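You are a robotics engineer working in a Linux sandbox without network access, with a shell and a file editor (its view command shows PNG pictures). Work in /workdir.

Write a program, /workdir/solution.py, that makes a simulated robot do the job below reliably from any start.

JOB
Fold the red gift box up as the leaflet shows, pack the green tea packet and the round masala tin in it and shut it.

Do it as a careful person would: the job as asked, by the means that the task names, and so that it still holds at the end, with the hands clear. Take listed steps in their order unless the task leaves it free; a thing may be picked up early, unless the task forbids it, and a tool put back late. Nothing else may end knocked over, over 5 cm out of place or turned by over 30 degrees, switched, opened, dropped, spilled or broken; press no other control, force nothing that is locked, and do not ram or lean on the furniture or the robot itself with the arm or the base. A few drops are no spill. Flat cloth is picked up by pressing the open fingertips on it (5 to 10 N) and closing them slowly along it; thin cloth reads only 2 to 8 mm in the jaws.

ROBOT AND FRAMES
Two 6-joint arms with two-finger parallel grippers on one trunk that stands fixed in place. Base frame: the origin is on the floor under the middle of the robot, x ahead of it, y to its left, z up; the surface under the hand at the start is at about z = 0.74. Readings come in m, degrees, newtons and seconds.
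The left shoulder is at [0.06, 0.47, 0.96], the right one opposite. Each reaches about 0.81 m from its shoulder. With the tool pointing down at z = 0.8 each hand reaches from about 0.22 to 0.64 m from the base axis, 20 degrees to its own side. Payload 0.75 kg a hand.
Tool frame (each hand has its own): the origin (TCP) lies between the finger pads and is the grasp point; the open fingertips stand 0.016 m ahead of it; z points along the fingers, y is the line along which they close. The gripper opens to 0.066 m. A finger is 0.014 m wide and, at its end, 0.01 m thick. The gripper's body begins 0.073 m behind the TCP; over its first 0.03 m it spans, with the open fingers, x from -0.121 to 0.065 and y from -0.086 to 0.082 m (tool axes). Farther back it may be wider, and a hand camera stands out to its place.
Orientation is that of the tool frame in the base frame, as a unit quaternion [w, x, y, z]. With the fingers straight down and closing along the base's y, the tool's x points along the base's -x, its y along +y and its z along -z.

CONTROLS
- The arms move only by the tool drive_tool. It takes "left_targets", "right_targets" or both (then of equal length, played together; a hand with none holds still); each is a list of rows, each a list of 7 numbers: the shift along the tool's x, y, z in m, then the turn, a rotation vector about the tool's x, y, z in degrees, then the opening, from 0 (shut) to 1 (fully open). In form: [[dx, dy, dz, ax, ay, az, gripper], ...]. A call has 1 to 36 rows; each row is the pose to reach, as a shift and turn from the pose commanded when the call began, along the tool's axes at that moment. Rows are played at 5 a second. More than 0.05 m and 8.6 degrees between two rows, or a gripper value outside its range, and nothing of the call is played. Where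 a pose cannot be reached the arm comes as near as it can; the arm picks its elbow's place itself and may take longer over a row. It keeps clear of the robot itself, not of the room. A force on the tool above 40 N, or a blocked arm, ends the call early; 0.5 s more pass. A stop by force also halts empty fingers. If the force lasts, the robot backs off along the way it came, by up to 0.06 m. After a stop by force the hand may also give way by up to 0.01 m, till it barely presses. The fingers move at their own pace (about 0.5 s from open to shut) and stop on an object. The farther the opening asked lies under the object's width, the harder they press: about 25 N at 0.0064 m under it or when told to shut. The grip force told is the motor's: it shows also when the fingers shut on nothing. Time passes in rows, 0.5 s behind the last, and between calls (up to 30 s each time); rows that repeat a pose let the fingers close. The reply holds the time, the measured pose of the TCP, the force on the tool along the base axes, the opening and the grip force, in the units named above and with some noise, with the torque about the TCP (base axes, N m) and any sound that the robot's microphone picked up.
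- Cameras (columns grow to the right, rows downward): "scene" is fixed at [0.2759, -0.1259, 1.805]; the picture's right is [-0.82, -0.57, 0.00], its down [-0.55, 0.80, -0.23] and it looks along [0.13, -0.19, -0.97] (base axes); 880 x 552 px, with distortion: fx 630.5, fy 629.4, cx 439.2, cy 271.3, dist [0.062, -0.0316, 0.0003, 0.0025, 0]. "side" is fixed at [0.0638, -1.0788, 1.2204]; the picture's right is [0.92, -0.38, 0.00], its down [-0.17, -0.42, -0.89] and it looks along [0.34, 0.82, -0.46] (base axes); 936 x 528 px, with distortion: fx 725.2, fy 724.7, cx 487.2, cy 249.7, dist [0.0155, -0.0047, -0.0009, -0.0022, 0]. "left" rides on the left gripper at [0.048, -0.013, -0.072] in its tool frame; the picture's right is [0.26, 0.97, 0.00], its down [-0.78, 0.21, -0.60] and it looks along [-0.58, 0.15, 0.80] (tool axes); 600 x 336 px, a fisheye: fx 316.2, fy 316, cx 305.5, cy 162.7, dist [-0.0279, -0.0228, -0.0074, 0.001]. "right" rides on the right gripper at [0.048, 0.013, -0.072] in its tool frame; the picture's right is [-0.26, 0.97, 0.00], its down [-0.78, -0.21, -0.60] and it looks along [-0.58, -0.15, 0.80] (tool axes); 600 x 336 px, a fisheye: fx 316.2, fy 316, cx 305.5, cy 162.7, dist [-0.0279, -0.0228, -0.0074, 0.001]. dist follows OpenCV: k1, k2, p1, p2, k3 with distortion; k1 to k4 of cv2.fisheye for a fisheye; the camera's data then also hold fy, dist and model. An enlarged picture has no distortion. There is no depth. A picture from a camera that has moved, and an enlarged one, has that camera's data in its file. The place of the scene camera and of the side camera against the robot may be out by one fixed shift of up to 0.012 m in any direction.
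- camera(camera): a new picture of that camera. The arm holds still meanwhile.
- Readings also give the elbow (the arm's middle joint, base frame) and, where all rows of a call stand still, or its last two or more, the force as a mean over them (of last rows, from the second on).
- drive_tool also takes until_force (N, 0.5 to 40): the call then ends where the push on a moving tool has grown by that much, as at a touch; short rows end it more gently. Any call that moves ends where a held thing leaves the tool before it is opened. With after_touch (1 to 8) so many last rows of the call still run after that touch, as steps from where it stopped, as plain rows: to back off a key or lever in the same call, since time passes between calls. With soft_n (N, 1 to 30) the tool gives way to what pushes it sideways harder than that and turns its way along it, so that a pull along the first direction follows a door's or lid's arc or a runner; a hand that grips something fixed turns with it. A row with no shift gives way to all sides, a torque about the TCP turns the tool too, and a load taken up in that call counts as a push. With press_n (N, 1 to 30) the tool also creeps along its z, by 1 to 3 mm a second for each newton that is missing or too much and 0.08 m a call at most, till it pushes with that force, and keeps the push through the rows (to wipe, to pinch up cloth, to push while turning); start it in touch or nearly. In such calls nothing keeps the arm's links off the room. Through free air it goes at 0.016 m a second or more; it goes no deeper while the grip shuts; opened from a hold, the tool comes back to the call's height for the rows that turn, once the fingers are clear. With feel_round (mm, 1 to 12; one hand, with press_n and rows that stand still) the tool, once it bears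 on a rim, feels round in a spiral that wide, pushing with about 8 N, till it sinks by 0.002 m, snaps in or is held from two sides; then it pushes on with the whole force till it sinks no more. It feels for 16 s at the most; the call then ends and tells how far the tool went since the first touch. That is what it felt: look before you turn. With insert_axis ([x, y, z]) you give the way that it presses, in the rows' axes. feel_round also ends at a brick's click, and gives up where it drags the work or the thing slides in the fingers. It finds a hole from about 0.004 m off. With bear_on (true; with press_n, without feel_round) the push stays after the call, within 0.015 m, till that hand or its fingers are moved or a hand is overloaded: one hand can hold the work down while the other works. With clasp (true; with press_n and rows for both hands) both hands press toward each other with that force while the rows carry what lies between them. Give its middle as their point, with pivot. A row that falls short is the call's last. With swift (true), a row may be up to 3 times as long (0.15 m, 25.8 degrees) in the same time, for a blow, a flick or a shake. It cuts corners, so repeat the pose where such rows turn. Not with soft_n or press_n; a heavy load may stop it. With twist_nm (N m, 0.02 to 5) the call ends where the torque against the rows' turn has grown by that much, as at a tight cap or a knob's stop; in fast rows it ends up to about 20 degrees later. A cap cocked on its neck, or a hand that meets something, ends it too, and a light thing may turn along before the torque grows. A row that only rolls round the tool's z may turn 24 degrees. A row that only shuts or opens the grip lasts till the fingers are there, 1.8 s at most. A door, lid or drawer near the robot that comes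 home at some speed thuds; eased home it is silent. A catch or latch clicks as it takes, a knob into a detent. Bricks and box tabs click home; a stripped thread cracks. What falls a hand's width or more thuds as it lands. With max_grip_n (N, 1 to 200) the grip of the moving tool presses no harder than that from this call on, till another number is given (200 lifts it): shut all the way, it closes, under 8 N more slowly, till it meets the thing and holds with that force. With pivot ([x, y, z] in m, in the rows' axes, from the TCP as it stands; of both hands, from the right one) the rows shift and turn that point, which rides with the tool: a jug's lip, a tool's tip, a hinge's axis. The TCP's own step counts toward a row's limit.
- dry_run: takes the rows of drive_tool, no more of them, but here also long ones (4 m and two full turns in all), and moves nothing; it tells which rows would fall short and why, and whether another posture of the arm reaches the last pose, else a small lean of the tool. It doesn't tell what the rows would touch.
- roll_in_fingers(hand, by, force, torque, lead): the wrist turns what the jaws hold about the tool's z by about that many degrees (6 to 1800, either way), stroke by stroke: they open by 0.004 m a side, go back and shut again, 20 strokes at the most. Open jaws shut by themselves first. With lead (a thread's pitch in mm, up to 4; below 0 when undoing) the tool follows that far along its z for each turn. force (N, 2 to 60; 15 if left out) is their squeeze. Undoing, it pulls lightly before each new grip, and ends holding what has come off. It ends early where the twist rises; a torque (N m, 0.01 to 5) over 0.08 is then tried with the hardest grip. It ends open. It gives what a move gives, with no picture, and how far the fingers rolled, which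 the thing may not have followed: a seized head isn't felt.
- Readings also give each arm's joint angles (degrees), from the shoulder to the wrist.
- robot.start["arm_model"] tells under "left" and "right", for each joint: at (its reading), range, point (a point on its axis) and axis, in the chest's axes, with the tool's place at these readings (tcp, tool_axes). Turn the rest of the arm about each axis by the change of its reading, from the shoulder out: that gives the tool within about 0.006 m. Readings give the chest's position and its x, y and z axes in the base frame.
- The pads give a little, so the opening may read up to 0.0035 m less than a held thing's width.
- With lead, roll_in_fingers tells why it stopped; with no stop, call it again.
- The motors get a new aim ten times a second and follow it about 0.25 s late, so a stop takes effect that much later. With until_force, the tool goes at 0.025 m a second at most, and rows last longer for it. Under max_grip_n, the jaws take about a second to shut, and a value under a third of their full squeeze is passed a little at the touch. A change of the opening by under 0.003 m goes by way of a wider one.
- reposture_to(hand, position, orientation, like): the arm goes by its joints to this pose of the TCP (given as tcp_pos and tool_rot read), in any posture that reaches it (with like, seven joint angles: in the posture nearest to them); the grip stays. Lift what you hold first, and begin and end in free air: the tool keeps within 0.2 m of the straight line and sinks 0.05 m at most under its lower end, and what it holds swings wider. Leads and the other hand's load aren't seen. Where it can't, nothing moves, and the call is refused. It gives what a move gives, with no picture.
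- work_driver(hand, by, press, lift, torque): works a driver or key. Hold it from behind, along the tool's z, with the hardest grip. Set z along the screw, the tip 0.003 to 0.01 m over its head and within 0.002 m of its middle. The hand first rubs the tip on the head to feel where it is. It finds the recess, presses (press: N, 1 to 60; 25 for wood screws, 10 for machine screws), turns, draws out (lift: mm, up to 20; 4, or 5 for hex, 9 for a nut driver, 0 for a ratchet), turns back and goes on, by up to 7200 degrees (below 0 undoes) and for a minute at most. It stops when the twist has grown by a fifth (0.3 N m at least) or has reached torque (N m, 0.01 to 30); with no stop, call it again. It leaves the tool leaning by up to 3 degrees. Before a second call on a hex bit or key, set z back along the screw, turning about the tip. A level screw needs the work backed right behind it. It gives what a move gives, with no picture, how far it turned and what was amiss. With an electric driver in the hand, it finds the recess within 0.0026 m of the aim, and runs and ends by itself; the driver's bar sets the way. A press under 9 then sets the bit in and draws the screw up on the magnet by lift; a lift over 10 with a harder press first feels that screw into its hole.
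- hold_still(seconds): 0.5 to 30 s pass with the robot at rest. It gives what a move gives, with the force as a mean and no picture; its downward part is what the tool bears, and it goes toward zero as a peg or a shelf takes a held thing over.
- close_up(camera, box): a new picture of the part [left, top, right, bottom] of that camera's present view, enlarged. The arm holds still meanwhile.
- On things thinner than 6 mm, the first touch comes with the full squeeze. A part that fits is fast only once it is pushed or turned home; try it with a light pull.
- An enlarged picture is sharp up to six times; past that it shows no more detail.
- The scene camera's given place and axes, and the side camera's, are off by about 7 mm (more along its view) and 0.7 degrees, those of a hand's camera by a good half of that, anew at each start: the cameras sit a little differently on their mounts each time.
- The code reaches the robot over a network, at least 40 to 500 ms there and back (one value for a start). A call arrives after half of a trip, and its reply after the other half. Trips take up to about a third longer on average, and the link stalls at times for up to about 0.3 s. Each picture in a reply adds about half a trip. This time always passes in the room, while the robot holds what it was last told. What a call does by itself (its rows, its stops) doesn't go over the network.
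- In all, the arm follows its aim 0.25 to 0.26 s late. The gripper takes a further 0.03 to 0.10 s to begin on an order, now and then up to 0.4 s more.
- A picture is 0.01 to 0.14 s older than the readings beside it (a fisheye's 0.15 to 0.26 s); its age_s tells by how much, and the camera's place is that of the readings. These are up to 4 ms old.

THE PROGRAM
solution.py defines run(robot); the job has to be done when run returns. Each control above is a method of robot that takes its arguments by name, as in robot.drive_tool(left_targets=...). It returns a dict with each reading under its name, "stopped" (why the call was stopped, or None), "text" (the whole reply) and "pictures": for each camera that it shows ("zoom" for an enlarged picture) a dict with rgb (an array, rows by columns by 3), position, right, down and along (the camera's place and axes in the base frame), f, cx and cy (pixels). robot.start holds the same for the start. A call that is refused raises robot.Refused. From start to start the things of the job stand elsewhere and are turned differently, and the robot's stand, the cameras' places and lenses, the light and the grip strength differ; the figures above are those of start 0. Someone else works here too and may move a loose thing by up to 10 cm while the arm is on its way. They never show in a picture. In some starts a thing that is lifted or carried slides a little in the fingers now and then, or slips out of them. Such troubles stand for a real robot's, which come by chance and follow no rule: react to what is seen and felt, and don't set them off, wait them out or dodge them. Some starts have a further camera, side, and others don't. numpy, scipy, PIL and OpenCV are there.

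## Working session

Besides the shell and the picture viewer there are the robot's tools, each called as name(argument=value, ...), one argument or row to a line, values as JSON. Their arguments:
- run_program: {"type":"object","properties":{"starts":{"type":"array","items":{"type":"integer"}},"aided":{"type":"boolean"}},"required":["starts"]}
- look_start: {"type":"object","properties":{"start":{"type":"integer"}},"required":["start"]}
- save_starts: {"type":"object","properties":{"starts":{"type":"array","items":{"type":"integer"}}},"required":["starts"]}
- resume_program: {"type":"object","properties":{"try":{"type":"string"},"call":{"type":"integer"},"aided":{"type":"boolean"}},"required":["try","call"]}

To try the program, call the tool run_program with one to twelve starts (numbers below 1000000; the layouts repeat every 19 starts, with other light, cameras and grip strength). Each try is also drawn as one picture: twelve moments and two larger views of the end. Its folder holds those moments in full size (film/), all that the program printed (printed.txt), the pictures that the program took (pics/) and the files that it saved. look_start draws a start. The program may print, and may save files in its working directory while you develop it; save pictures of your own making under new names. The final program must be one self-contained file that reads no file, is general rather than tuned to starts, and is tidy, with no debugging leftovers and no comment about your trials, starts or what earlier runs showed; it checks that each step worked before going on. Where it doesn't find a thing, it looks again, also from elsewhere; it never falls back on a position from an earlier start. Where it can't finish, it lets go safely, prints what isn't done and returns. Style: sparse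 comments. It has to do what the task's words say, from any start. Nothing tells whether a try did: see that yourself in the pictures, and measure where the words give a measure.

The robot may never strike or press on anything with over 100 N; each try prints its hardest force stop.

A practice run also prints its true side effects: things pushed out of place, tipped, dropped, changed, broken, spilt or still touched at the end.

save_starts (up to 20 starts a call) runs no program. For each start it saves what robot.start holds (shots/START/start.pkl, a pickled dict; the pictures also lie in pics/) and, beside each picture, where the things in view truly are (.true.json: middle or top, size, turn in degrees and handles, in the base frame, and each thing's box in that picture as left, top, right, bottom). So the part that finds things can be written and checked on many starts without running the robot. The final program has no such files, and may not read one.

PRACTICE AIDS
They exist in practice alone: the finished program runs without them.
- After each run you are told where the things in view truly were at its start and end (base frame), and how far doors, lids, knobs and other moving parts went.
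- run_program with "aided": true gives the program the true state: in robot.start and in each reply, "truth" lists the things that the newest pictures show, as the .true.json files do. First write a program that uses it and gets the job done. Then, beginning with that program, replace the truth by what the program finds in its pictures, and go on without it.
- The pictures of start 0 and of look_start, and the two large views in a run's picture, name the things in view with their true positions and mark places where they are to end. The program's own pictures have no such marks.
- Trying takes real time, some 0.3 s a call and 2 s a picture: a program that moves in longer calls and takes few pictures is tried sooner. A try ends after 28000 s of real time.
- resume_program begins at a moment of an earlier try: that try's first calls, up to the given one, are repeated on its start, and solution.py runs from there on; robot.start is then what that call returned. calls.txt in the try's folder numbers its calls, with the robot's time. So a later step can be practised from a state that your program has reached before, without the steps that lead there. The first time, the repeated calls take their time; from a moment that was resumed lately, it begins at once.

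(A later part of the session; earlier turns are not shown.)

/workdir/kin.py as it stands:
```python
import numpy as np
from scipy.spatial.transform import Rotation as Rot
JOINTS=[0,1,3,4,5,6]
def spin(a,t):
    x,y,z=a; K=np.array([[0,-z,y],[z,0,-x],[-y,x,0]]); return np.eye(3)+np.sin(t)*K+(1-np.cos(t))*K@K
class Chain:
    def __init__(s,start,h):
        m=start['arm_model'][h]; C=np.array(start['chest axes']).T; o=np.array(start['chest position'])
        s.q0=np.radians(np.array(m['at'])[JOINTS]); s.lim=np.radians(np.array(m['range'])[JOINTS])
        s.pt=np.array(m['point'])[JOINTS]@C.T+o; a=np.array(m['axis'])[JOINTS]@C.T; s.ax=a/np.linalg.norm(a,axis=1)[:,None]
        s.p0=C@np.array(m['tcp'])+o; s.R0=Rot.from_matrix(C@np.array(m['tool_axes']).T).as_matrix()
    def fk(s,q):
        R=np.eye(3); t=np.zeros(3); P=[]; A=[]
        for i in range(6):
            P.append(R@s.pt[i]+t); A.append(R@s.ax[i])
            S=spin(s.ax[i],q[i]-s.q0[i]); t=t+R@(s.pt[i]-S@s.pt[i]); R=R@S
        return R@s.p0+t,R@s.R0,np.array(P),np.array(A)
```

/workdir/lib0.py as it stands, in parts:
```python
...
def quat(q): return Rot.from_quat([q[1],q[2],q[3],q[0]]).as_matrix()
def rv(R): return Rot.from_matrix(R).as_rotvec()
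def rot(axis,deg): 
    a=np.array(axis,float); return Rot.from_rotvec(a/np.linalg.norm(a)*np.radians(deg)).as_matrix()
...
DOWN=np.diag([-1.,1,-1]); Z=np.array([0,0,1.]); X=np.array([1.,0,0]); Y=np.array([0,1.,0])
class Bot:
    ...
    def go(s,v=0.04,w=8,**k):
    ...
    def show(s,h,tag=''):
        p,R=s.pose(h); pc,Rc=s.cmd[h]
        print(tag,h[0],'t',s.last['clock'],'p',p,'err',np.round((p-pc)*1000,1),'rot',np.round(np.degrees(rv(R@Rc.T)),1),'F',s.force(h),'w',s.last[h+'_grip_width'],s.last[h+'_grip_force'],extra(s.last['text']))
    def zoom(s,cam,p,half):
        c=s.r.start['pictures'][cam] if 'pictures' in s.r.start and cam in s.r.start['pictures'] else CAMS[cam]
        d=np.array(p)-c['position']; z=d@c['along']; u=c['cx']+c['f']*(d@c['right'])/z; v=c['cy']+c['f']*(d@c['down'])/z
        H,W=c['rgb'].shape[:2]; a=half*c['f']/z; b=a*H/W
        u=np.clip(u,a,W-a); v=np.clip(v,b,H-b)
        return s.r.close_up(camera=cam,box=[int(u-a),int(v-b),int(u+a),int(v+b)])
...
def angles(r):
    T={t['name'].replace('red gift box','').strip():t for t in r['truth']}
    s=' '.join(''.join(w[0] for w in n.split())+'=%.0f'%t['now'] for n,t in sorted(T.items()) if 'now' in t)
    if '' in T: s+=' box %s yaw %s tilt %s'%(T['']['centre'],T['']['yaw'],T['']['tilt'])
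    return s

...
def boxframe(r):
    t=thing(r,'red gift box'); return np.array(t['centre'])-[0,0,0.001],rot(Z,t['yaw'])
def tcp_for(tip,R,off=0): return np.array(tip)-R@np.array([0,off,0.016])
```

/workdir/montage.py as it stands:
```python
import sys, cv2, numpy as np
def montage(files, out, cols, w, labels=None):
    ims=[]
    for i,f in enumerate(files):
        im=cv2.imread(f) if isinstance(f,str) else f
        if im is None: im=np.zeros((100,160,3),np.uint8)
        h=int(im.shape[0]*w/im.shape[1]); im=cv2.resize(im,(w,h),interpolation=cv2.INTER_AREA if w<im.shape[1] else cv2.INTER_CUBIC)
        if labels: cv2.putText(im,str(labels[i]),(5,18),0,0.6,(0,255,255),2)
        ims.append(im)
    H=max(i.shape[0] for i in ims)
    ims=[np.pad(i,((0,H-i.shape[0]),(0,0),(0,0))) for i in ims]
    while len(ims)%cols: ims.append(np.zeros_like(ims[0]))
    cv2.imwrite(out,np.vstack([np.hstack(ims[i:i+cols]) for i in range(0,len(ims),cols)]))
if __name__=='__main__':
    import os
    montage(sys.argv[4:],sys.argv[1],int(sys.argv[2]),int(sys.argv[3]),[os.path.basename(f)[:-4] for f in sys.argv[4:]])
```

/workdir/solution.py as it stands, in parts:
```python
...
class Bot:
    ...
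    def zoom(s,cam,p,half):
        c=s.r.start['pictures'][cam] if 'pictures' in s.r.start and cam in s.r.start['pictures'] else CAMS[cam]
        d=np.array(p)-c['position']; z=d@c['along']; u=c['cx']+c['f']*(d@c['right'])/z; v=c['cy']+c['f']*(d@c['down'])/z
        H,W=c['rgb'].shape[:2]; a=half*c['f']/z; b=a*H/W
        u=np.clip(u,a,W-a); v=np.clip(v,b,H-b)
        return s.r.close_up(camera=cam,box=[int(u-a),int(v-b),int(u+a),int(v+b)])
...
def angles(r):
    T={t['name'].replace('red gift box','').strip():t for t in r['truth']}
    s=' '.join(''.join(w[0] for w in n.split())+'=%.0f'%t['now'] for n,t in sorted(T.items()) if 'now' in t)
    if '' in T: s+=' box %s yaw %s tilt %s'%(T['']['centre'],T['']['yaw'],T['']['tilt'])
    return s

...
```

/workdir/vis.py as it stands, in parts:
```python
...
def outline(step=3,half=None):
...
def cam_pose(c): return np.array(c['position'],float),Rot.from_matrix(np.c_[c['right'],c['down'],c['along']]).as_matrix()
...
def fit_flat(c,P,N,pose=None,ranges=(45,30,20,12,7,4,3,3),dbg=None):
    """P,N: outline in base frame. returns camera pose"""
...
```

View /workdir/v/a.png

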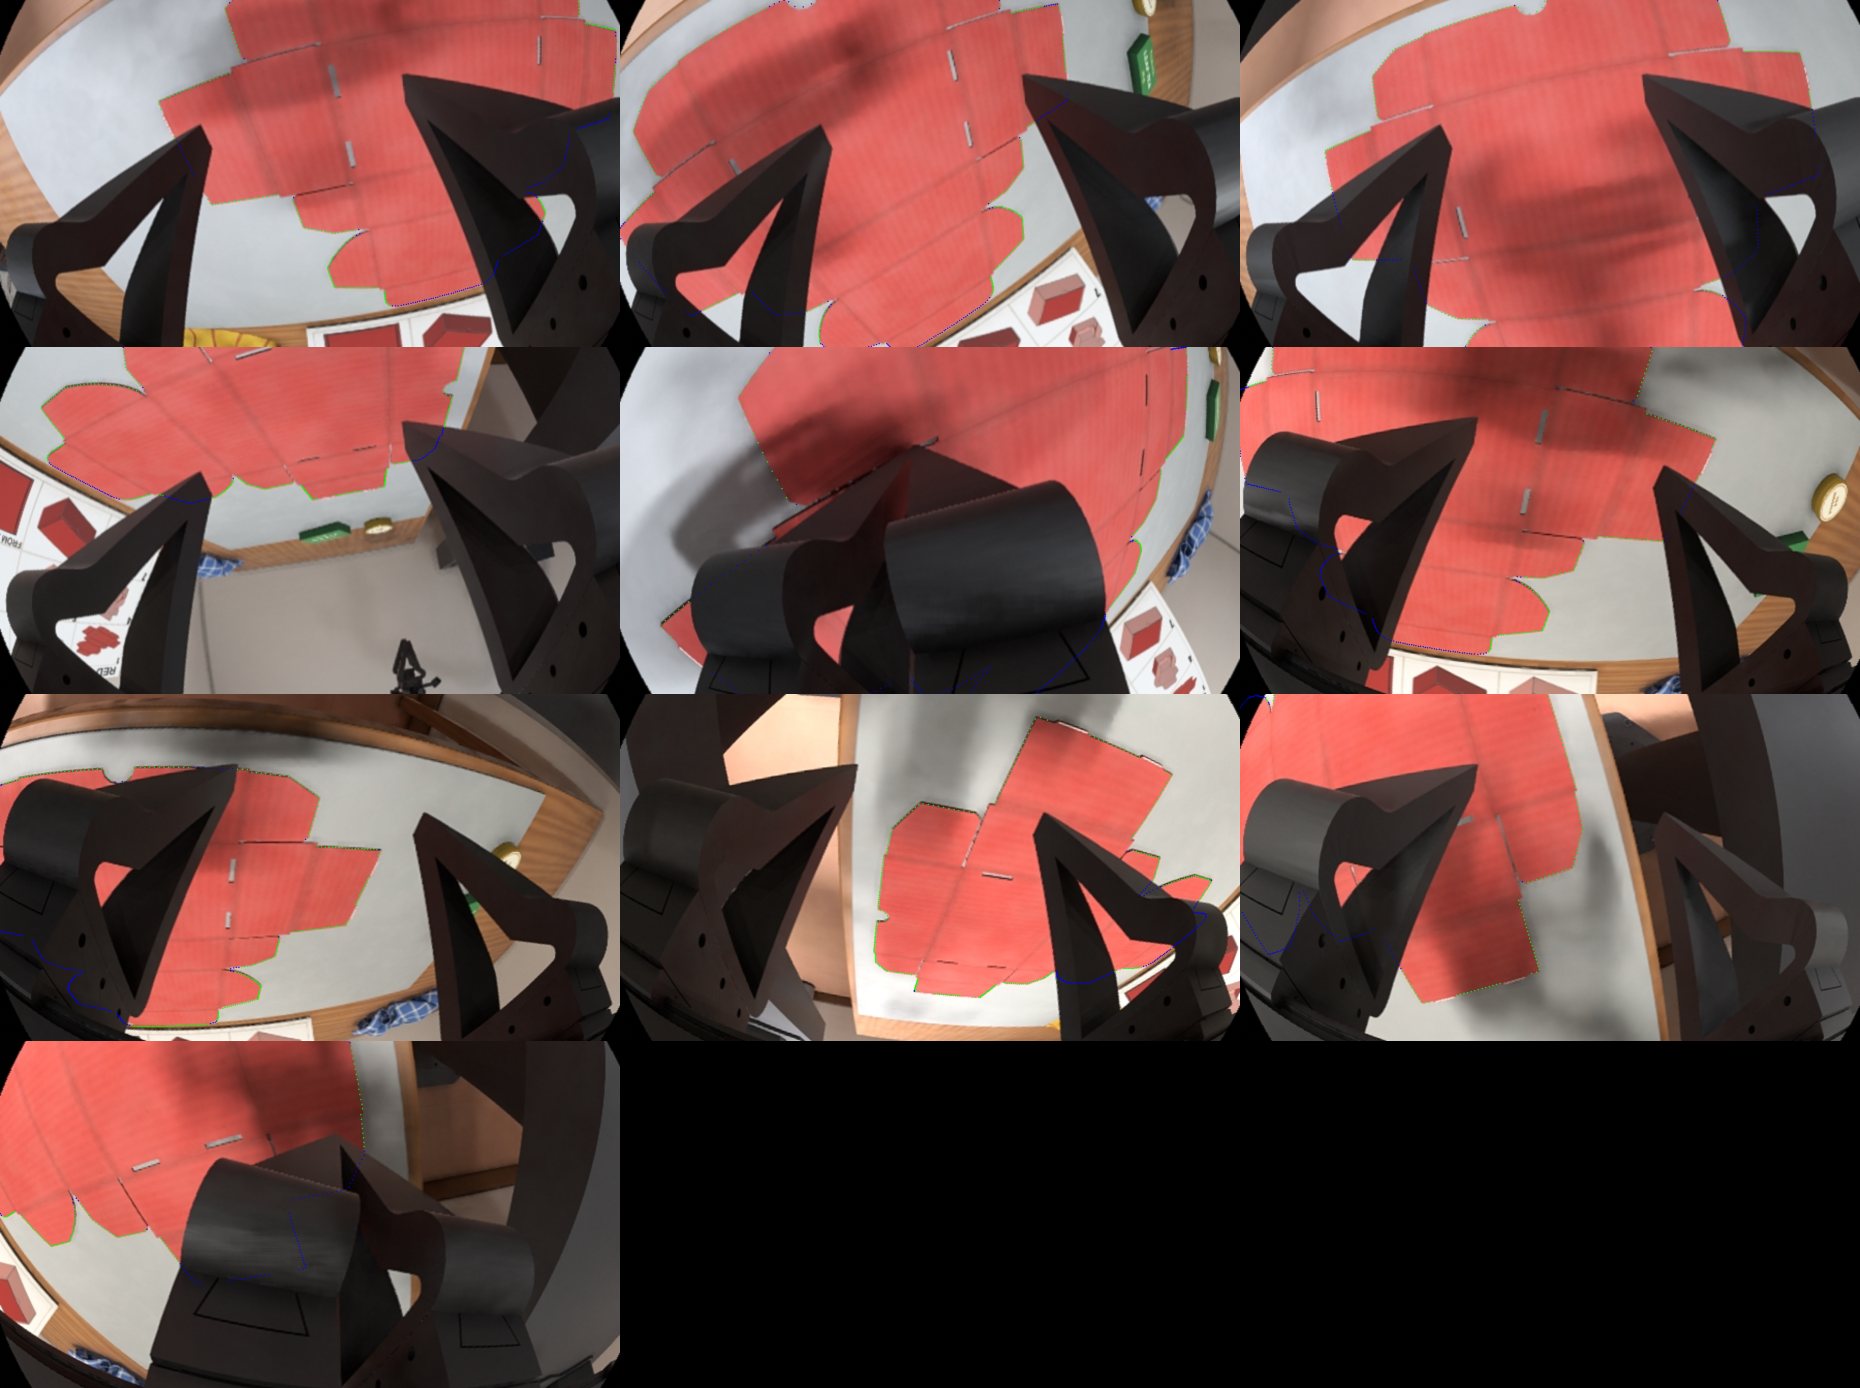

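```bash
cd /workdir
cat > an2.py <<'E'
import pickle
from lib0 import *; from vis import *; from kin import *
from scipy.optimize import least_squares
out=pickle.load(open('fits.pkl','rb'))
def grav(ch,q):
    p,R,P,A=ch.fk(q)
    ms=[(1,0.8,(P[1]+P[2])/2),(2,0.32,(P[2]+P[3])/2),(3,0.41,P[4]*.6+P[3]*.4),(4,0.12,(P[4]+P[5])/2),(5,0.75,p-R@[0.01,0,0.11])]
    return np.array([sum(A[j]@np.cross(x-P[j],[0,0,-9.81*m]) for k,m,x in ms if k>=j) for j in range(6)])
for run,D0 in out.items():
  st=pickle.load(open('shots/%s/start.pkl'%run.split('start')[1],'rb'))
  for h in ('right','left'):
    ch=Chain(st,h); D=[d for d in D0 if d['h']==h and d['fit'][2]['n']>100 and 'touch' not in d['tag']]
    for d in D:
        d['q']=np.radians(d['rd'][h+'_joint angles'])[JOINTS]; d['tau']=grav(ch,d['q'])
        d['tp']=np.array(d['rd'][h+'_tcp_pos']); d['TR']=quat(d['rd'][h+'_tool_rot'])
    print(run,h,'fk err',max(np.linalg.norm(ch.fk(d['q'])[0]-d['tp']) for d in D))
    def res(x,mode,show=False):
        r=[]
        for d in D:
            dq=x[:6]+(x[12:18]*d['tau']+x[18:24]*np.tanh(d['tau']/0.03) if mode else 0)
            p,R,_,_=ch.fk(d['q']+dq); p1,R1,_,_=ch.fk(d['q']); p=p-p1+d['tp']; R=R@R1.T@d['TR']
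            c0,C0=cam_pose(d['pic']); cl=d['TR'].T@(c0-d['tp'])+x[6:9]; Cl=Rot.from_rotvec(x[9:12]).as_matrix()@d['TR'].T@C0
            c=p+R@cl; C=R@Cl; pf,Rf,i=d['fit']
            dR=Rf@C.T; tip=p+R@[0,0,.016]
            r.append(np.r_[(pf+dR@(tip-c)-tip-np.r_[x[24:26],0])*1000,np.degrees(rv(dR))*4])
        if show: return np.array(r)
        return np.r_[np.ravel(r),x[:6]/0.05,x[6:9]/0.003,x[9:12]/0.007,x[12:18]/0.02,x[18:24]/0.02,x[24:26]/0.0007]
    for mode in (0,1):
        s=least_squares(res,np.zeros(26),args=(mode,)); x=s.x; r=res(x,mode,True)
        print(' rms mm',np.round(r[:,:3].std(0),1),'deg',np.round(r[:,3:].std(0)/4,2),'off',np.round(np.degrees(x[:6]),1),'mount',np.round(x[6:9]*1000,1),np.round(np.degrees(x[9:12]),1))
        if mode: print('   flex deg/Nm',np.round(np.degrees(x[12:18]),2),'lash',np.round(np.degrees(x[18:24]),2))
E
python3 an2.py
```

```text
runs/006_start16 right fk err 0.0005642523567545021
 rms mm [0.6 1.3 0.9] deg [0.15 0.13 0.15] off [-0.1 -0.4  0.2  1.2 -0.7 -2.3] mount [-1.8  4.  -2.3] [-0.2  0.1 -0.1]
 rms mm [0.6 1.2 0.9] deg [0.15 0.15 0.15] off [-0.1 -0.5 -0.2  1.2 -0.7 -2.3] mount [-1.9  4.1 -2.3] [-0.2  0.1 -0.1]
   flex deg/Nm [ 0.    0.02  0.17  0.13 -0.36 -0.  ] lash [-0.   -0.09 -0.04  0.04  0.08 -0.12]
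runs/006_start16 left fk err 0.0007244743024412912
 rms mm [1.  1.1 2.1] deg [0.51 0.35 0.15] off [ 0.1  1.2 -1.2 -1.9  1.6 -2. ] mount [  0.6  -3.7 -12.2] [-0.2 -0.5  0.1]
 rms mm [1.1 1.2 1.7] deg [0.36 0.29 0.16] off [ 0.1 -0.5  1.5 -2.   1.8 -1.9] mount [  0.3  -3.2 -12.3] [-0.1 -0.5  0.1]
   flex deg/Nm [-0.    0.21 -0.75 -0.34 -0.37  0.03] lash [ 0.   -0.08  0.24  0.1  -0.22  0.06]
runs/006_start2 right fk err 0.0006964429813395394
 rms mm [0.6 0.5 0.7] deg [0.17 0.17 0.08] off [-1.4  0.3 -0.8  1.9  2.7  0.2] mount [ 0.7  2.6 -0.6] [ 0.2  0.1 -0. ]
 rms mm [0.6 0.5 0.5] deg [0.17 0.15 0.07] off [-1.4  0.7 -0.5  1.9  2.8  0.2] mount [ 0.5  2.6 -0.7] [ 0.2  0.1 -0. ]
   flex deg/Nm [-0.   -0.06 -0.12 -0.17  0.1   0.  ] lash [-0.    0.12 -0.08  0.   -0.01  0.06]
runs/006_start2 left fk err 0.0009130833514278346
 rms mm [0.9 1.3 1.1] deg [0.32 0.38 0.44] off [-2.  -0.  -0.6  3.7  3.1  1.5] mount [-2.3 -4.9 -4.3] [-0.3 -0.   0.1]
 rms mm [1. 1. 1.] deg [0.29 0.31 0.43] off [-2.1 -0.2 -2.7  3.8  3.   1.4] mount [-1.6 -5.  -3.2] [-0.4 -0.   0.1]
   flex deg/Nm [ 0.   -0.02  0.78  1.23  1.26 -0.01] lash [ 0.   -0.03 -0.44 -0.11 -0.04 -0.03]
```

```bash
cd /workdir
cat >> lib0.py <<'E'
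import builtins
LOG=open('log.txt','w')
def print(*a): builtins.print(*a,file=LOG,flush=True)
E
sed -i "s/^LOG=open('log.txt','w')/LOG=open('log.txt','a')/" lib0.py
cat > e3.py <<'E'
def run(robot):
    b=Bot(robot); c,B=boxframe(robot.start)
    W=lambda x,y,z: c+B@np.array([x,y,z])/1000
    def look(tag):
        r=b.zoom('side',W(60,-70,30),0.1); print(tag,angles(r))
    RL=rot(X,-35)@DOWN; RR=rot(Y,-2)@DOWN
    b.go(left=[(tcp_for(W(-60,10,60),RL),RL,0)],right=[(tcp_for(W(45,-135,60),RR),RR,0)])
    b.go(left=[(tcp_for(W(-60,10,5),RL),RL,0)],right=[(tcp_for(W(45,-128,-5),RR),None,0)],v=0.01); b.show('left'); b.show('right')
    b.go(right=[(b.cmd['right'][0]+0.008*X,None,None)],v=0.003); b.show('right')
    b.go(right=[(b.cmd['right'][0]+0.008*X,None,None)],v=0.003); b.show('right'); b.show('left')
    look('pushed')
    for d in ([2,0,20],[4,0,10],[10,0,5]):
        b.go(right=[(b.cmd['right'][0]+np.array(d)/1000,None,None)],v=0.003); b.show('right'); b.show('left')
        look(str(d))
    for y,z in ((-85,25),(-62,25),(-40,30),(-20,25)):
        b.go(right=[(tcp_for(W(45,y,z),RR),None,None)],v=0.008); b.show('right'); look('push %d'%y)
        b.go(right=[(tcp_for(W(45,y-30,z-10),RR),None,None)],v=0.008); look('  back')
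    b.go(right=[(tcp_for(W(45,-130,20),RR),None,None)],v=0.01); look('  free')
    robot.hold_still(seconds=5); look('5s')
E
cat lib0.py e3.py > solution.py
```

```text
(no output)
```

run_program(
  starts=[16],
  aided=true,
)

```text
start 16: the program ran to its end; ended at 38 s after 31 calls; force stops 0; side effects: tea mailer is still touched; picture: runs/007_start16/film.png
truly, at the start (base frame, m): red gift box middle [0.384, -0.132, 0.747], turned -90.0 degrees; green tea packet middle [0.448, 0.246, 0.754], turned 20.0 degrees; red gift box inside top [0.388, -0.132, 0.748], turned -90.0 degrees; round masala tin middle [0.346, 0.259, 0.754], turned 31.0 degrees; red gift box front wall middle [0.299, -0.132, 0.747], turned to 0.0 degrees (shut 90.0, open 0.0); red gift box right front ear middle [0.301, -0.24, 0.747], turned to -0.0 degrees (shut 90.0, open 0.0); red gift box left front ear middle [0.301, -0.024, 0.747], turned to -0.0 degrees (shut 90.0, open 0.0); red gift box left inner wall middle [0.384, 0.045, 0.747], turned to -0.0 degrees (shut 90.0, open 0.0); red gift box right outer wall middle [0.384, -0.247, 0.747], turned to 0.0 degrees (shut 90.0, open 0.0); red gift box left outer wall middle [0.384, -0.017, 0.747], turned to 0.0 degrees (shut 90.0, open 0.0); grey work board middle [0.457, -0.132, 0.743], turned -90.0 degrees; red gift box back wall middle [0.469, -0.132, 0.747], turned to -0.0 degrees (shut 90.0, open 0.0); red gift box left wall top middle [0.384, 0.014, 0.747], turned to -0.0 degrees (shut 90.0, open 0.0); red gift box right wall top middle [0.384, -0.278, 0.747], turned to -0.0 degrees (shut 90.0, open 0.0); red gift box right back ear middle [0.467, -0.24, 0.747], turned to 0.0 degrees (shut 90.0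, open 0.0); red gift box left back ear middle [0.467, -0.024, 0.747], turned to 0.0 degrees (shut 90.0, open 0.0)
truly, at the end (base frame, m): red gift box middle [0.388, -0.137, 0.747], turned -89.0 degrees; green tea packet middle [0.448, 0.246, 0.754], turned 20.0 degrees; red gift box inside top [0.392, -0.137, 0.748], turned -89.0 degrees; round masala tin middle [0.346, 0.259, 0.754], turned 31.0 degrees; red gift box left outer wall middle [0.386, -0.022, 0.747], turned to 0.0 degrees (shut 90.0, open 0.0); red gift box front wall middle [0.304, -0.139, 0.747], turned to 0.0 degrees (shut 90.0, open 0.0); red gift box left wall top middle [0.385, 0.009, 0.747], turned to -0.0 degrees (shut 90.0, open 0.0); red gift box left back ear middle [0.469, -0.027, 0.747], turned to 0.0 degrees (shut 90.0, open 0.0); grey work board middle [0.457, -0.132, 0.743], turned -90.0 degrees; red gift box right front ear middle [0.308, -0.247, 0.747], turned to 0.0 degrees (shut 90.0, open 0.0); red gift box left front ear middle [0.303, -0.031, 0.747], turned to 0.0 degrees (shut 90.0, open 0.0); red gift box left inner wall middle [0.384, 0.04, 0.747], turned to -0.0 degrees (shut 90.0, open 0.0); red gift box back wall middle [0.474, -0.135, 0.747], turned to 0.0 degrees (shut 90.0, open 0.0); red gift box right outer wall middle [0.391, -0.252, 0.747], turned to 0.0 degrees (shut 90.0, open 0.0); red gift box left lid wing middle [0.557, -0.034, 0.747], turned to 0.0 degrees (shut 90.0, open 0.0); red gift box lid middle [0.557, -0.133, 0.747], turned to -0.0 degrees (shut 90.0, open 0.0)
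truly, parts that move: red gift box front wall turns from 90 (shut) to 0 (open) degrees: 0 at the start, 0 to 0.1 on the way, 0 at the end; red gift box right front ear turns from 90 (shut) to 0 (open) degrees: -0 at the start, -0 to -0 on the way, 0 at the end; red gift box left front ear turns from 90 (shut) to 0 (open) degrees: -0 at the start, -0 to -0 on the way, 0 at the end; red gift box left inner wall turns from 90 (shut) to 0 (open) degrees: -0 at the start, -0 to -0 on the way, -0 at the end; red gift box right outer wall turns from 90 (shut) to 0 (open) degrees: 0 at the start, 0 to 0 on the way, 0 at the end; red gift box left outer wall turns from 90 (shut) to 0 (open) degrees: 0 at the start, 0 to 0 on the way, 0 at the end; red gift box back wall turns from 90 (shut) to 0 (open) degrees: -0 at the start, -0 to -0 on the way, 0 at the end; red gift box left wall top turns from 90 (shut) to 0 (open) degrees: -0 at the start, -0 to -0 on the way, -0 at the end
```

```bash
cd /workdir; R=$(ls -d runs/* | tail -1); sed -E 's/[a-z]+=-?0 //g' $R/log.txt | cut -c1-150; python3 montage.py v/a.png 4 440 $(ls $R/pics/0*zoom.png | head -12)
```

```text
 l t 4.5 p [ 0.3983 -0.0633  0.7728] err [ 4.3 -0.5  8.7] rot [-0.2 -0.4  0.4] F [-6.3  8.5 10.5] w 0.0 25.5 
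 r t 4.5 p [ 0.2569 -0.173   0.7619] err [1.5 4.  4.9] rot [ 0.6 -0.3  0. ] F [-1.2 -0.3  2.1] w 0.0 25.8 
 r t 5.8 p [ 0.2576 -0.1725  0.7613] err [-5.8  4.5  4.3] rot [ 0.4 -0.1  0.7] F [-6.3 -3.1  7.3] w 0.0 25.4 
 r t 7.1 p [ 0.2579 -0.1722  0.7611] err [-13.5   4.8   4.1] rot [-0.1  0.5  1.1] F [-12.9  -6.4  11.5] w 0.0 25.7 
 l t 7.1 p [ 0.3986 -0.0636  0.7728] err [ 4.6 -0.8  8.7] rot [-0.3 -0.5  0.4] F [-5.8  7.3  8.4] w 0.0 25.7 
pushed box [0.386, -0.135, 0.747] yaw -90.0 tilt 0
 r t 9.4 p [ 0.27   -0.1791  0.7717] err [-3.4 -2.1 -5.3] rot [-0.7  0.6  0.1] F [-1.2  0.  -4.8] w 0.0 26.3 
 l t 9.4 p [ 0.399  -0.0644  0.7729] err [ 5.  -1.6  8.8] rot [-0.4 -0.4  0.5] F [-4.3  6.3  7.6] w 0.0 25.7 
[2, 0, 20] box [0.388, -0.136, 0.747] yaw -89.0 tilt 0
 r t 11.3 p [ 0.2737 -0.1791  0.7818] err [-3.7 -2.1 -5.2] rot [-0.8  0.5  0.1] F [-1.7 -1.1 -3.9] w 0.0 25.2 
 l t 11.3 p [ 0.399  -0.0645  0.7729] err [ 5.  -1.7  8.8] rot [-0.4 -0.4  0.5] F [-4.6  6.2  7.6] w 0.0 26.1 
[4, 0, 10] box [0.388, -0.136, 0.747] yaw -89.0 tilt 0
 r t 13.0 p [ 0.2836 -0.1794  0.787 ] err [-3.8 -2.4 -5. ] rot [-0.8  0.6  0.1] F [-0.8  0.4 -4. ] w 0.0 25.9 
 l t 13.0 p [ 0.3991 -0.0646  0.7729] err [ 5.1 -1.8  8.8] rot [-0.4 -0.6  0.4] F [-3.4  6.3  8. ] w 0.0 25.8 
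[10, 0, 5] box [0.388, -0.136, 0.747] yaw -89.0 tilt 0
 r t 14.4 p [ 0.2965 -0.1759  0.7897] err [-1.9  1.1  2.7] rot [ 0.1 -0.1  0.1] F [-4.1 -4.   2.1] w 0.0 25.5 
push -85 box [0.388, -0.136, 0.747] yaw -89.0 tilt 0
  back box [0.388, -0.137, 0.747] yaw -89.0 tilt 0
 r t 18.6 p [ 0.3188 -0.176   0.7901] err [-2.6  1.   3.1] rot [ 0.2 -0.1  0.1] F [-3.8 -4.6  0.6] w 0.0 26.0 
push -62 box [0.388, -0.137, 0.747] yaw -89.0 tilt 0
  back box [0.388, -0.137, 0.747] yaw -89.0 tilt 0
 r t 22.7 p [ 0.3405 -0.1766  0.7948] err [-2.9  0.4  2.8] rot [0.2 0.1 0.1] F [-5.5 -2.6  1.7] w 0.0 26.0 
push -40 box [0.388, -0.137, 0.747] yaw -89.0 tilt 0
  back box [0.388, -0.137, 0.747] yaw -89.0 tilt 0
 r t 26.9 p [ 0.3612 -0.1756  0.7881] err [-2.2  1.4  1.1] rot [0.1 0.1 0.1] F [-4.1 -5.   1.4] w 0.0 25.7 
push -20 box [0.388, -0.137, 0.747] yaw -89.0 tilt 0
  back box [0.388, -0.137, 0.747] yaw -89.0 tilt 0
  free box [0.388, -0.137, 0.747] yaw -89.0 tilt 0
5s box [0.388, -0.137, 0.747] yaw -89.0 tilt 0
```

```bash
cd /workdir; cat >> kin.py <<'E'
    def ik(s,p,R,q):
        q=np.array(q,float)
        for _ in range(40):
            a,A,P,ax=s.fk(q); e=np.r_[p-a,0.2*Rot.from_matrix(R@A.T).as_rotvec()]; n=np.linalg.norm(e)
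            if n<2e-5: break
            J=np.c_[np.cross(ax,a-P),0.2*ax].T
            d=np.linalg.solve(J.T@J+1e-5*np.eye(6),J.T@e); q=np.clip(q+d*min(1,0.4/np.abs(d).max()),s.lim[:,0],s.lim[:,1])
        return q,n
E
cat > an3.py <<'E'
import pickle
from lib0 import *; from kin import *
from builtins import print
def grav(ch,q):
    p,R,P,A=ch.fk(q)
    ms=[(1,0.8,(P[1]+P[2])/2),(2,0.32,(P[2]+P[3])/2),(3,0.41,P[4]*.6+P[3]*.4),(4,0.12,(P[4]+P[5])/2),(5,0.75,p-R@[0.01,0,0.11])]
    return np.array([sum(A[j]@np.cross(x-P[j],[0,0,-9.81*m]) for k,m,x in ms if k>=j) for j in range(6)])
np.set_printoptions(precision=2)
for s in (16,2):
    st=pickle.load(open(f'shots/{s}/start.pkl','rb')); ch=Chain(st,'right'); q0=ch.q0
    for d in pickle.load(open(f'runs/006_start{s}/cal.pkl','rb'))[:11]:
        q=np.radians(d['rd']['right_joint angles'])[JOINTS]; qc,e=ch.ik(*d['cmd'],q); qm,_=ch.ik(np.array(d['rd']['right_tcp_pos']),quat(d['rd']['right_tool_rot']),q)
        print(np.degrees(qm-qc),np.round(np.degrees(qc-q0)).astype(int),np.round(grav(ch,q),1)[1:5]); q0=qc
E
python3 an3.py
```

```text
[ 0.29  0.2  -0.24  0.1  -0.03  0.35] [-10  -5  34   0 -30  -9] [5.4 3.3 0.  0.1]
[-0.35 -0.71  1.09 -0.18 -0.35 -0.16] [ 14  19 -30   0  11  14] [7.4 3.6 0.1 0. ]
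[ 0.18 -0.34  0.76 -0.01 -0.25  0.64] [-14   8 -14   0   6 -14] [8.2 3.8 0.  0.1]
[ 0.26  0.6  -0.06  0.35 -0.35  0.02] [  0 -24  47  41 -36 -31] [ 5.7  3.2 -0.2  0.1]
[-0.24 -0.33  0.24  0.16 -0.21  0.22] [ 18  27 -47 -56  60  51] [ 8.   3.4  0.2 -0.3]
[-0.27  0.73 -0.4  -0.31  0.17  0.35] [ 10 -26  45 -26 -49  36] [ 5.8  3.1  0.3 -0.1]
[ 0.31 -0.15 -0.01 -0.11  0.12  0.37] [-30  29 -50  59  49 -60] [ 8.4  3.5 -0.2 -0.2]
[ 0.42  0.96 -0.58  0.17  0.22  0.34] [ -3 -26  39 -19 -37 -91] [ 6.3  3.4 -0.1  0. ]
[-0.27 -0.31  0.27 -0.11  0.16 -0.24] [ 15  20 -33   0  14 195] [ 8.1  3.7  0.  -0.1]
[ 0.18 -0.34  0.67  1.27  0.13 -0.59] [ -36  -25   51   49  -24 -251] [ 5.2  2.9 -0.3 -0.2]
[-0.25 -0.67  0.82  0.24 -0.63 -0.16] [ 27  -2  -7 -49   7 152] [5.4 3.3 0.  0.1]
[ 0.3   0.12 -0.02 -0.11 -0.17  0.37] [ -1 -13  43   0 -31  -1] [5.  3.2 0.  0. ]
[-0.07 -0.68  0.91 -0.23 -0.34 -0.32] [ 12  21 -32   0  11  12] [7.2 3.6 0.1 0. ]
[ 0.07 -0.59  0.89 -0.09 -0.37  0.22] [-16   5  -8   0   3 -16] [7.7 3.7 0.1 0.1]
[ 0.09  0.81 -0.43  0.08 -0.2   0.03] [  3 -22  43  41 -39 -30] [ 5.3  3.2 -0.1  0.2]
[-0.16 -0.53  0.46 -0.02 -0.32 -0.01] [ 16  30 -50 -52  66  50] [ 7.9  3.3  0.2 -0.3]
[-0.34  0.95 -0.49 -0.45  0.05 -0.04] [ 13 -24  41 -27 -44  36] [ 5.8  3.1  0.3 -0.1]
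[ 0.17 -0.27  0.08 -0.08 -0.22  0.18] [-34  22 -38  60  37 -64] [ 7.9  3.4 -0.2 -0.2]
[ 0.58  0.45 -0.28 -0.14  0.06  0.73] [ -1 -25  35 -21 -33 -86] [ 5.7  3.3 -0.   0. ]
[-0.28 -0.24 -0.18 -0.15  0.32 -0.55] [ 13  21 -35   0  13 193] [ 7.8  3.6  0.  -0.1]
[ 0.25 -0.28  0.3   0.79  0.22  0.09] [ -36  -29   56   53  -28 -257] [ 4.4  2.8 -0.3 -0.2]
[-0.17 -0.5   0.38 -0.24 -0.18 -0.37] [ 30   1 -12 -53  11 161] [4.9 3.2 0.  0.1]
```

```bash
cd /workdir; mkdir -p src; cat > src/a_motion.py <<'E'
import re

import cv2
import numpy as np
from scipy.ndimage import map_coordinates
from scipy.optimize import least_squares
from scipy.spatial.transform import Rotation as Rot

X, Y, Z = np.eye(3)
DOWN = np.diag([-1.0, 1.0, -1.0])
HANDS = ("left", "right")
JOINTS = [0, 1, 3, 4, 5, 6]
TIP = 0.016
OPEN = 0.066
PLAY = np.radians([0.28, 0.55, 0.5, 0.15, 0.2, 0.33])


class Trouble(Exception):
    pass


def unit(v):
    v = np.asarray(v, float)
    return v / np.linalg.norm(v)


def spin(axis, angle):
    x, y, z = axis
    K = np.array([[0, -z, y], [z, 0, -x], [-y, x, 0]])
    return np.eye(3) + np.sin(angle) * K + (1 - np.cos(angle)) * K @ K


def rot(axis, degrees):
    return spin(unit(axis), np.radians(degrees))


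def exp(v):
    n = np.linalg.norm(v)
    return spin(np.asarray(v) / n, n) if n > 1e-12 else np.eye(3)


def log(R):
    v = np.array([R[2, 1] - R[1, 2], R[0, 2] - R[2, 0], R[1, 0] - R[0, 1]]) / 2
    s, c = np.linalg.norm(v), (np.trace(R) - 1) / 2
    if c < -0.9:
        return Rot.from_matrix(R).as_rotvec()
    return v * (np.arctan2(s, c) / s) if s > 1e-12 else v


def frame(z, y):
    z = unit(z)
    y = unit(np.asarray(y, float) - z * (np.asarray(y, float) @ z))
    return np.c_[np.cross(y, z), y, z]


class Arm:
    """Kinematics of one arm. Poses are those of the point between the fingertips."""

    def __init__(self, start, hand):
        m = start["arm_model"][hand]
        C, o = np.array(start["chest axes"]).T, np.array(start["chest position"])
        self.hand = hand
        self.q0 = np.radians(m["at"])[JOINTS]
        self.limits = np.radians(m["range"])[JOINTS] + np.radians([1.0, -1.0])
        self.points = np.array(m["point"])[JOINTS] @ C.T + o
        self.axes = np.array([unit(C @ a) for a in np.array(m["axis"])[JOINTS]])
        self.R0 = Rot.from_matrix(C @ np.array(m["tool_axes"]).T).as_matrix()
        self.p0 = C @ np.array(m["tcp"]) + o + TIP * self.R0[:, 2]
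        self.offset = np.zeros(6)
        self.bias = np.zeros(6)
        self.way = np.zeros(6)
        self.read(start)
        self.sync()
        self.grip = self.width

    def links(self, q):
        R, t, P, A = np.eye(3), np.zeros(3), [], []
        for point, axis, angle in zip(self.points, self.axes, q - self.q0):
            P.append(R @ point + t)
            A.append(R @ axis)
            S = spin(axis, angle)
            t = t + R @ (point - S @ point)
            R = R @ S
        return R @ self.p0 + t, R @ self.R0, np.array(P), np.array(A)

    def fk(self, q):
        return self.links(q)[:2]

    def ik(self, p, R, q):
        for _ in range(40):
            a, A, P, axes = self.links(q)
            e = np.r_[p - a, 0.2 * log(R @ A.T)]
            miss = np.linalg.norm(e)
            if miss < 2e-5:
                break
            J = np.c_[np.cross(axes, a - P), 0.2 * axes].T
            d = np.linalg.solve(J.T @ J + 1e-5 * np.eye(6), J.T @ e)
            q = np.clip(q + d * min(1, 0.4 / (np.abs(d).max() + 1e-12)), *self.limits.T)
        return q, miss

    def read(self, reply):
        h = self.hand
        w, x, y, z = reply[h + "_tool_rot"]
        R = Rot.from_quat([x, y, z, w]).as_matrix()
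        self.told = (np.array(reply[h + "_tcp_pos"]) + TIP * R[:, 2], R)
        q = np.radians(reply[h + "_joint angles"])[JOINTS]
        fine, miss = self.ik(*self.told, q)
        self.q = fine if miss < 1e-3 and np.abs(fine - q).max() < 0.02 else q
        self.width = reply[h + "_grip_width"]
        self.squeeze = reply[h + "_grip_force"]
        self.force = np.array(reply[h + "_ft_force"])

    def sync(self, cmd=None):
        self.cmd = cmd or self.told
        self.aim = self.q + self.offset
        self.way = np.zeros(6)

    def pose(self):
        return self.fk(self.q + self.offset)

    def goal(self):
        return self.fk(self.aim)

    def plan(self, points, step, turn):
        """Joint rows along straight lines through (place, orientation, opening) points."""
        (p0, R0), g0, q, rows = self.goal(), self.grip, self.aim, []
        for p, R, g in points:
            p = p0 if p is None else np.asarray(p, float)
            R = R0 if R is None else R
            g = g0 if g is None else g
            r = log(R0.T @ R)
            n = int(np.ceil(max(np.linalg.norm(p - p0) / step, np.degrees(np.linalg.norm(r)) / turn, 1) - 1e-3))
            for t in np.arange(1, n + 1) / n:
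                q, miss = self.ik(p0 + (p - p0) * t, R0 @ exp(r * t), q)
                if miss > 0.002:
                    raise Trouble("the %s hand can't reach %s" % (self.hand, np.round(p0 + (p - p0) * t, 3)))
                rows.append((q, g0 + (g - g0) * t))
            p0, R0, g0 = p, R, g
        return rows

    def lead(self, q):
        """The command that brings the joints to q against their friction."""
        self.way = np.clip(self.way + (q - self.aim) / np.radians(0.04), -1, 1)
        self.aim = q
        return self.fk(q - self.offset + self.bias + PLAY * self.way)


class Body:
    def __init__(self, robot):
        self.robot = robot
        self.arm = {h: Arm(robot.start, h) for h in HANDS}
        self.reply = robot.start

    def move(self, step=0.035, turn=6.5, **points):
        return self.play({h: self.arm[h].plan(p, step, turn) for h, p in points.items()})

    def play(self, rows):
        n, i = max(map(len, rows.values())), 0
        while i < n:
            args, last = {h + "_targets": [] for h in rows}, {}
            base = {h: self.arm[h].cmd for h in rows}
            for _ in range(min(36, n - i)):
                wide = False
                for h in rows:
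                    arm, (p0, R0) = self.arm[h], base[h]
                    q, arm.grip = rows[h][min(i, len(rows[h]) - 1)]
                    p, R = arm.cmd = arm.lead(q)
                    shift = R0.T @ (p - TIP * R[:, 2] - p0 + TIP * R0[:, 2])
                    angle = np.degrees(log(R0.T @ R))
                    wide |= np.linalg.norm(angle) > 150
                    args[h + "_targets"].append([*map(float, shift), *map(float, angle), float(np.clip(arm.grip / OPEN, 0, 1))])
                i += 1
                if wide:
                    break
            self.take(self.robot.drive_tool(**args))
            text = self.reply["text"]
            short = [h for h in rows if h + " hand out of reach" in text]
            if self.reply["stopped"] or short:
                note("  HALT", self.reply["stopped"], re.findall(r".* out of reach.*", text))
                for h in rows if self.reply["stopped"] else short:
                    self.arm[h].sync()
                return False
        return True

    def take(self, reply):
        self.reply = reply
        for arm in self.arm.values():
            arm.read(reply)

    def settle(self, *hands, tol=0.0008, tries=3):
        """Work the last millimetres off; only for hands that are in free air."""
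        for _ in range(tries):
            rows = {}
            for h in hands:
                arm = self.arm[h]
                (p, R), (a, A) = arm.pose(), arm.goal()
                if np.linalg.norm(p - a) < tol and np.linalg.norm(log(R @ A.T)) < tol / 0.15:
                    continue
                e = arm.aim - arm.q - arm.offset
                big = np.abs(e) > np.radians(0.03)
                onward = big & (e * arm.way > 0) & (np.abs(arm.way) > 0.9)
                arm.bias = np.clip(arm.bias + np.where(onward, e, 0), -0.03, 0.03)
                arm.way = np.where(big, np.sign(e), arm.way)
                rows[h] = [(arm.aim, arm.grip)]
            if not rows:
                break
            self.play(rows)
E
cat > src/z_dev.py <<'E'
import time, pickle
np.set_printoptions(precision=4,suppress=True,linewidth=200)
LOG=open('log.txt','a')
def note(*a): print(*a,file=LOG,flush=True)
def show(b,h,tag=''):
    a=b.arm[h]; (p,R),(g,G)=a.pose(),a.goal()
    note(tag,h[0],'t',b.reply.get('clock'),'p',p,'e',np.round((p-g)*1000,1),np.round(np.degrees(log(R@G.T)),1),'F',a.force,'w %.1f %.0fN'%(a.width*1000,a.squeeze),*re.findall(r'.*(?:click|thud|sound|heard).*',b.reply['text']))
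def angles(r):
    T={t['name'].replace('red gift box','').strip():t for t in r['truth']}
    s=' '.join(''.join(w[0] for w in n.split())+'=%.0f'%t['now'] for n,t in sorted(T.items()) if 'now' in t and abs(t['now'])>0.5)
    if '' in T: s+=' box %s yaw %s tilt %s'%(T['']['centre'],T['']['yaw'],T['']['tilt'])
    return s
def thing(r,n): return [t for t in r['truth'] if t['name']==n][0]
def boxframe(r):
    t=thing(r,'red gift box'); return np.array(t['centre'])-[0,0,0.001],rot(Z,t['yaw'])
CAMS={}
def zoom(robot,cam,p,half):
    if cam not in CAMS: CAMS[cam]=robot.start['pictures'][cam] if cam in robot.start.get('pictures',{}) else robot.camera(camera=cam)['pictures'][cam]
    c=CAMS[cam]
    d=np.array(p)-c['position']; z=d@c['along']; u=c['cx']+c['f']*(d@c['right'])/z; v=c['cy']+c['f']*(d@c['down'])/z
    H,W=c['rgb'].shape[:2]; a=min(half*c['f']/z,W/2); b=a*H/W
    u=np.clip(u,a,W-a); v=np.clip(v,b,H-b)
    return robot.close_up(camera=cam,box=[int(u-a),int(v-b),int(u+a),int(v+b)])
E
cat > e5.py <<'E'
def run(robot):
    b=Body(robot); c,B=boxframe(robot.start); a=b.arm['right']
    a.offset=np.radians([-0.1,-0.4,0.2,1.2,-0.7,-2.3])
    W=lambda x,y,z: c+B@np.array([x,y,z])/1000
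    def look(tag):
        r=zoom(robot,'side',W(60,-70,30),0.1); note(tag,angles(r))
    R=rot(Z,90)@DOWN
    def err(): note('   jerr',np.round(np.degrees(a.q+a.offset-a.aim),2),a.way,np.round(np.degrees(a.bias),2))
    b.move(right=[(W(45,-86,80),R,OPEN),(W(45,-86,20),R,OPEN)],step=0.02); show(b,'right'); err()
    for i in range(2): b.settle('right',tries=1); show(b,'right'); err()
    for d in ([10,0,0],[-10,0,0],[0,10,0],[0,-10,0],[0,0,10],[0,0,-10]):
        b.move(right=[(a.goal()[0]+np.array(d)/1000,None,None)],step=0.005); show(b,'right',str(d)); err()
    b.move(right=[(W(45,-86,6),R,OPEN)],step=0.004); show(b,'right')
    b.move(right=[(W(45,-86,-3),R,OPEN)],step=0.003); show(b,'right'); look('down')
    b.move(right=[(W(45,-89,-3),R,0.060),(W(45,-92,-3),R,0.053)],step=0.001); show(b,'right'); look('closed')
    piv=W(45,-92+26.5+10,2); p0=a.goal()[0]+0.004*Z
    for ang in (10,25,45):
        S=rot(Y,ang)
        b.move(right=[(piv+S@(p0-piv)-0.004*Z,S@R,None)],step=0.004,turn=3); show(b,'right'); look('lean %d'%ang)
    b.move(right=[(None,None,OPEN)]); look('open')
    b.move(right=[(a.goal()[0]+0.06*Z,None,None)],step=0.01); look('away')
E
cat > mk.sh <<'E'
cat src/[a-y]_*.py src/z_dev.py $1 > solution.py
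E
cat > lg.sh <<'E'
R=$(ls -d runs/* | tail -1); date; cut -c1-${1:-170} $R/log.txt; tail -n 8 $R/printed.txt
E
sh mk.sh e5.py
```

```text
(no output)
```

run_program(
  starts=[16],
  aided=true,
)

```text
start 16: the program ran to its end; ended at 28 s after 24 calls; force stops 0; side effects: none; picture: runs/008_start16/film.png
truly, at the start (base frame, m): red gift box middle [0.384, -0.132, 0.747], turned -90.0 degrees; green tea packet middle [0.448, 0.246, 0.754], turned 20.0 degrees; red gift box inside top [0.388, -0.132, 0.748], turned -90.0 degrees; round masala tin middle [0.346, 0.259, 0.754], turned 31.0 degrees; red gift box front wall middle [0.299, -0.132, 0.747], turned to 0.0 degrees (shut 90.0, open 0.0); red gift box right front ear middle [0.301, -0.24, 0.747], turned to -0.0 degrees (shut 90.0, open 0.0); red gift box left front ear middle [0.301, -0.024, 0.747], turned to -0.0 degrees (shut 90.0, open 0.0); red gift box left inner wall middle [0.384, 0.045, 0.747], turned to -0.0 degrees (shut 90.0, open 0.0); red gift box right outer wall middle [0.384, -0.247, 0.747], turned to 0.0 degrees (shut 90.0, open 0.0); red gift box left outer wall middle [0.384, -0.017, 0.747], turned to 0.0 degrees (shut 90.0, open 0.0); grey work board middle [0.457, -0.132, 0.743], turned -90.0 degrees; red gift box back wall middle [0.469, -0.132, 0.747], turned to -0.0 degrees (shut 90.0, open 0.0); red gift box left wall top middle [0.384, 0.014, 0.747], turned to -0.0 degrees (shut 90.0, open 0.0); red gift box right wall top middle [0.384, -0.278, 0.747], turned to -0.0 degrees (shut 90.0, open 0.0); red gift box right back ear middle [0.467, -0.24, 0.747], turned to 0.0 degrees (shut 90.0, open 0.0); red gift box left back ear middle [0.467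, -0.024, 0.747], turned to 0.0 degrees (shut 90.0, open 0.0)
truly, at the end (base frame, m): red gift box middle [0.382, -0.131, 0.747], turned -90.0 degrees; green tea packet middle [0.448, 0.246, 0.754], turned 20.0 degrees; red gift box inside top [0.386, -0.131, 0.748], turned -90.0 degrees; round masala tin middle [0.346, 0.259, 0.754], turned 31.0 degrees; red gift box front wall middle [0.298, -0.131, 0.747], turned to 0.6 degrees (shut 90.0, open 0.0); red gift box right front ear middle [0.299, -0.239, 0.747], turned to 0.0 degrees (shut 90.0, open 0.0); red gift box right outer wall middle [0.382, -0.246, 0.747], turned to 0.1 degrees (shut 90.0, open 0.0); red gift box right wall top middle [0.382, -0.278, 0.747], turned to 0.0 degrees (shut 90.0, open 0.0); red gift box right inner wall middle [0.382, -0.308, 0.747], turned to 0.0 degrees (shut 90.0, open 0.0); red gift box left front ear middle [0.299, -0.023, 0.747], turned to 0.0 degrees (shut 90.0, open 0.0); grey work board middle [0.457, -0.132, 0.743], turned -90.0 degrees; red gift box back wall middle [0.467, -0.131, 0.747], turned to -0.0 degrees (shut 90.0, open 0.0); red gift box right back ear middle [0.465, -0.239, 0.747], turned to 0.0 degrees (shut 90.0, open 0.0); red gift box left outer wall middle [0.382, -0.016, 0.747], turned to 0.0 degrees (shut 90.0, open 0.0); red gift box left wall top middle [0.383, 0.015, 0.747], turned to 0.0 degrees (shut 90.0, open 0.0); red gift box left back ear middle [0.466, -0.023, 0.747], turned to 0.0 degrees (shut 90.0, open 0.0)
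truly, parts that move: red gift box front wall turns from 90 (shut) to 0 (open) degrees: 0 at the start, 0 to 0.6 on the way, 0.6 at the end; red gift box right front ear turns from 90 (shut) to 0 (open) degrees: -0 at the start, -0 to -0 on the way, 0 at the end; red gift box left front ear turns from 90 (shut) to 0 (open) degrees: -0 at the start, -0 to -0 on the way, 0 at the end; red gift box left inner wall turns from 90 (shut) to 0 (open) degrees: -0 at the start, -0 to -0 on the way, -0 at the end; red gift box right outer wall turns from 90 (shut) to 0 (open) degrees: 0 at the start, 0 to 0.1 on the way, 0.1 at the end; red gift box left outer wall turns from 90 (shut) to 0 (open) degrees: 0 at the start, 0 to 0.1 on the way, 0 at the end; red gift box back wall turns from 90 (shut) to 0 (open) degrees: -0 at the start, -0.1 to -0 on the way, -0 at the end; red gift box left wall top turns from 90 (shut) to 0 (open) degrees: -0 at the start, -0 to -0 on the way, 0 at the end
```

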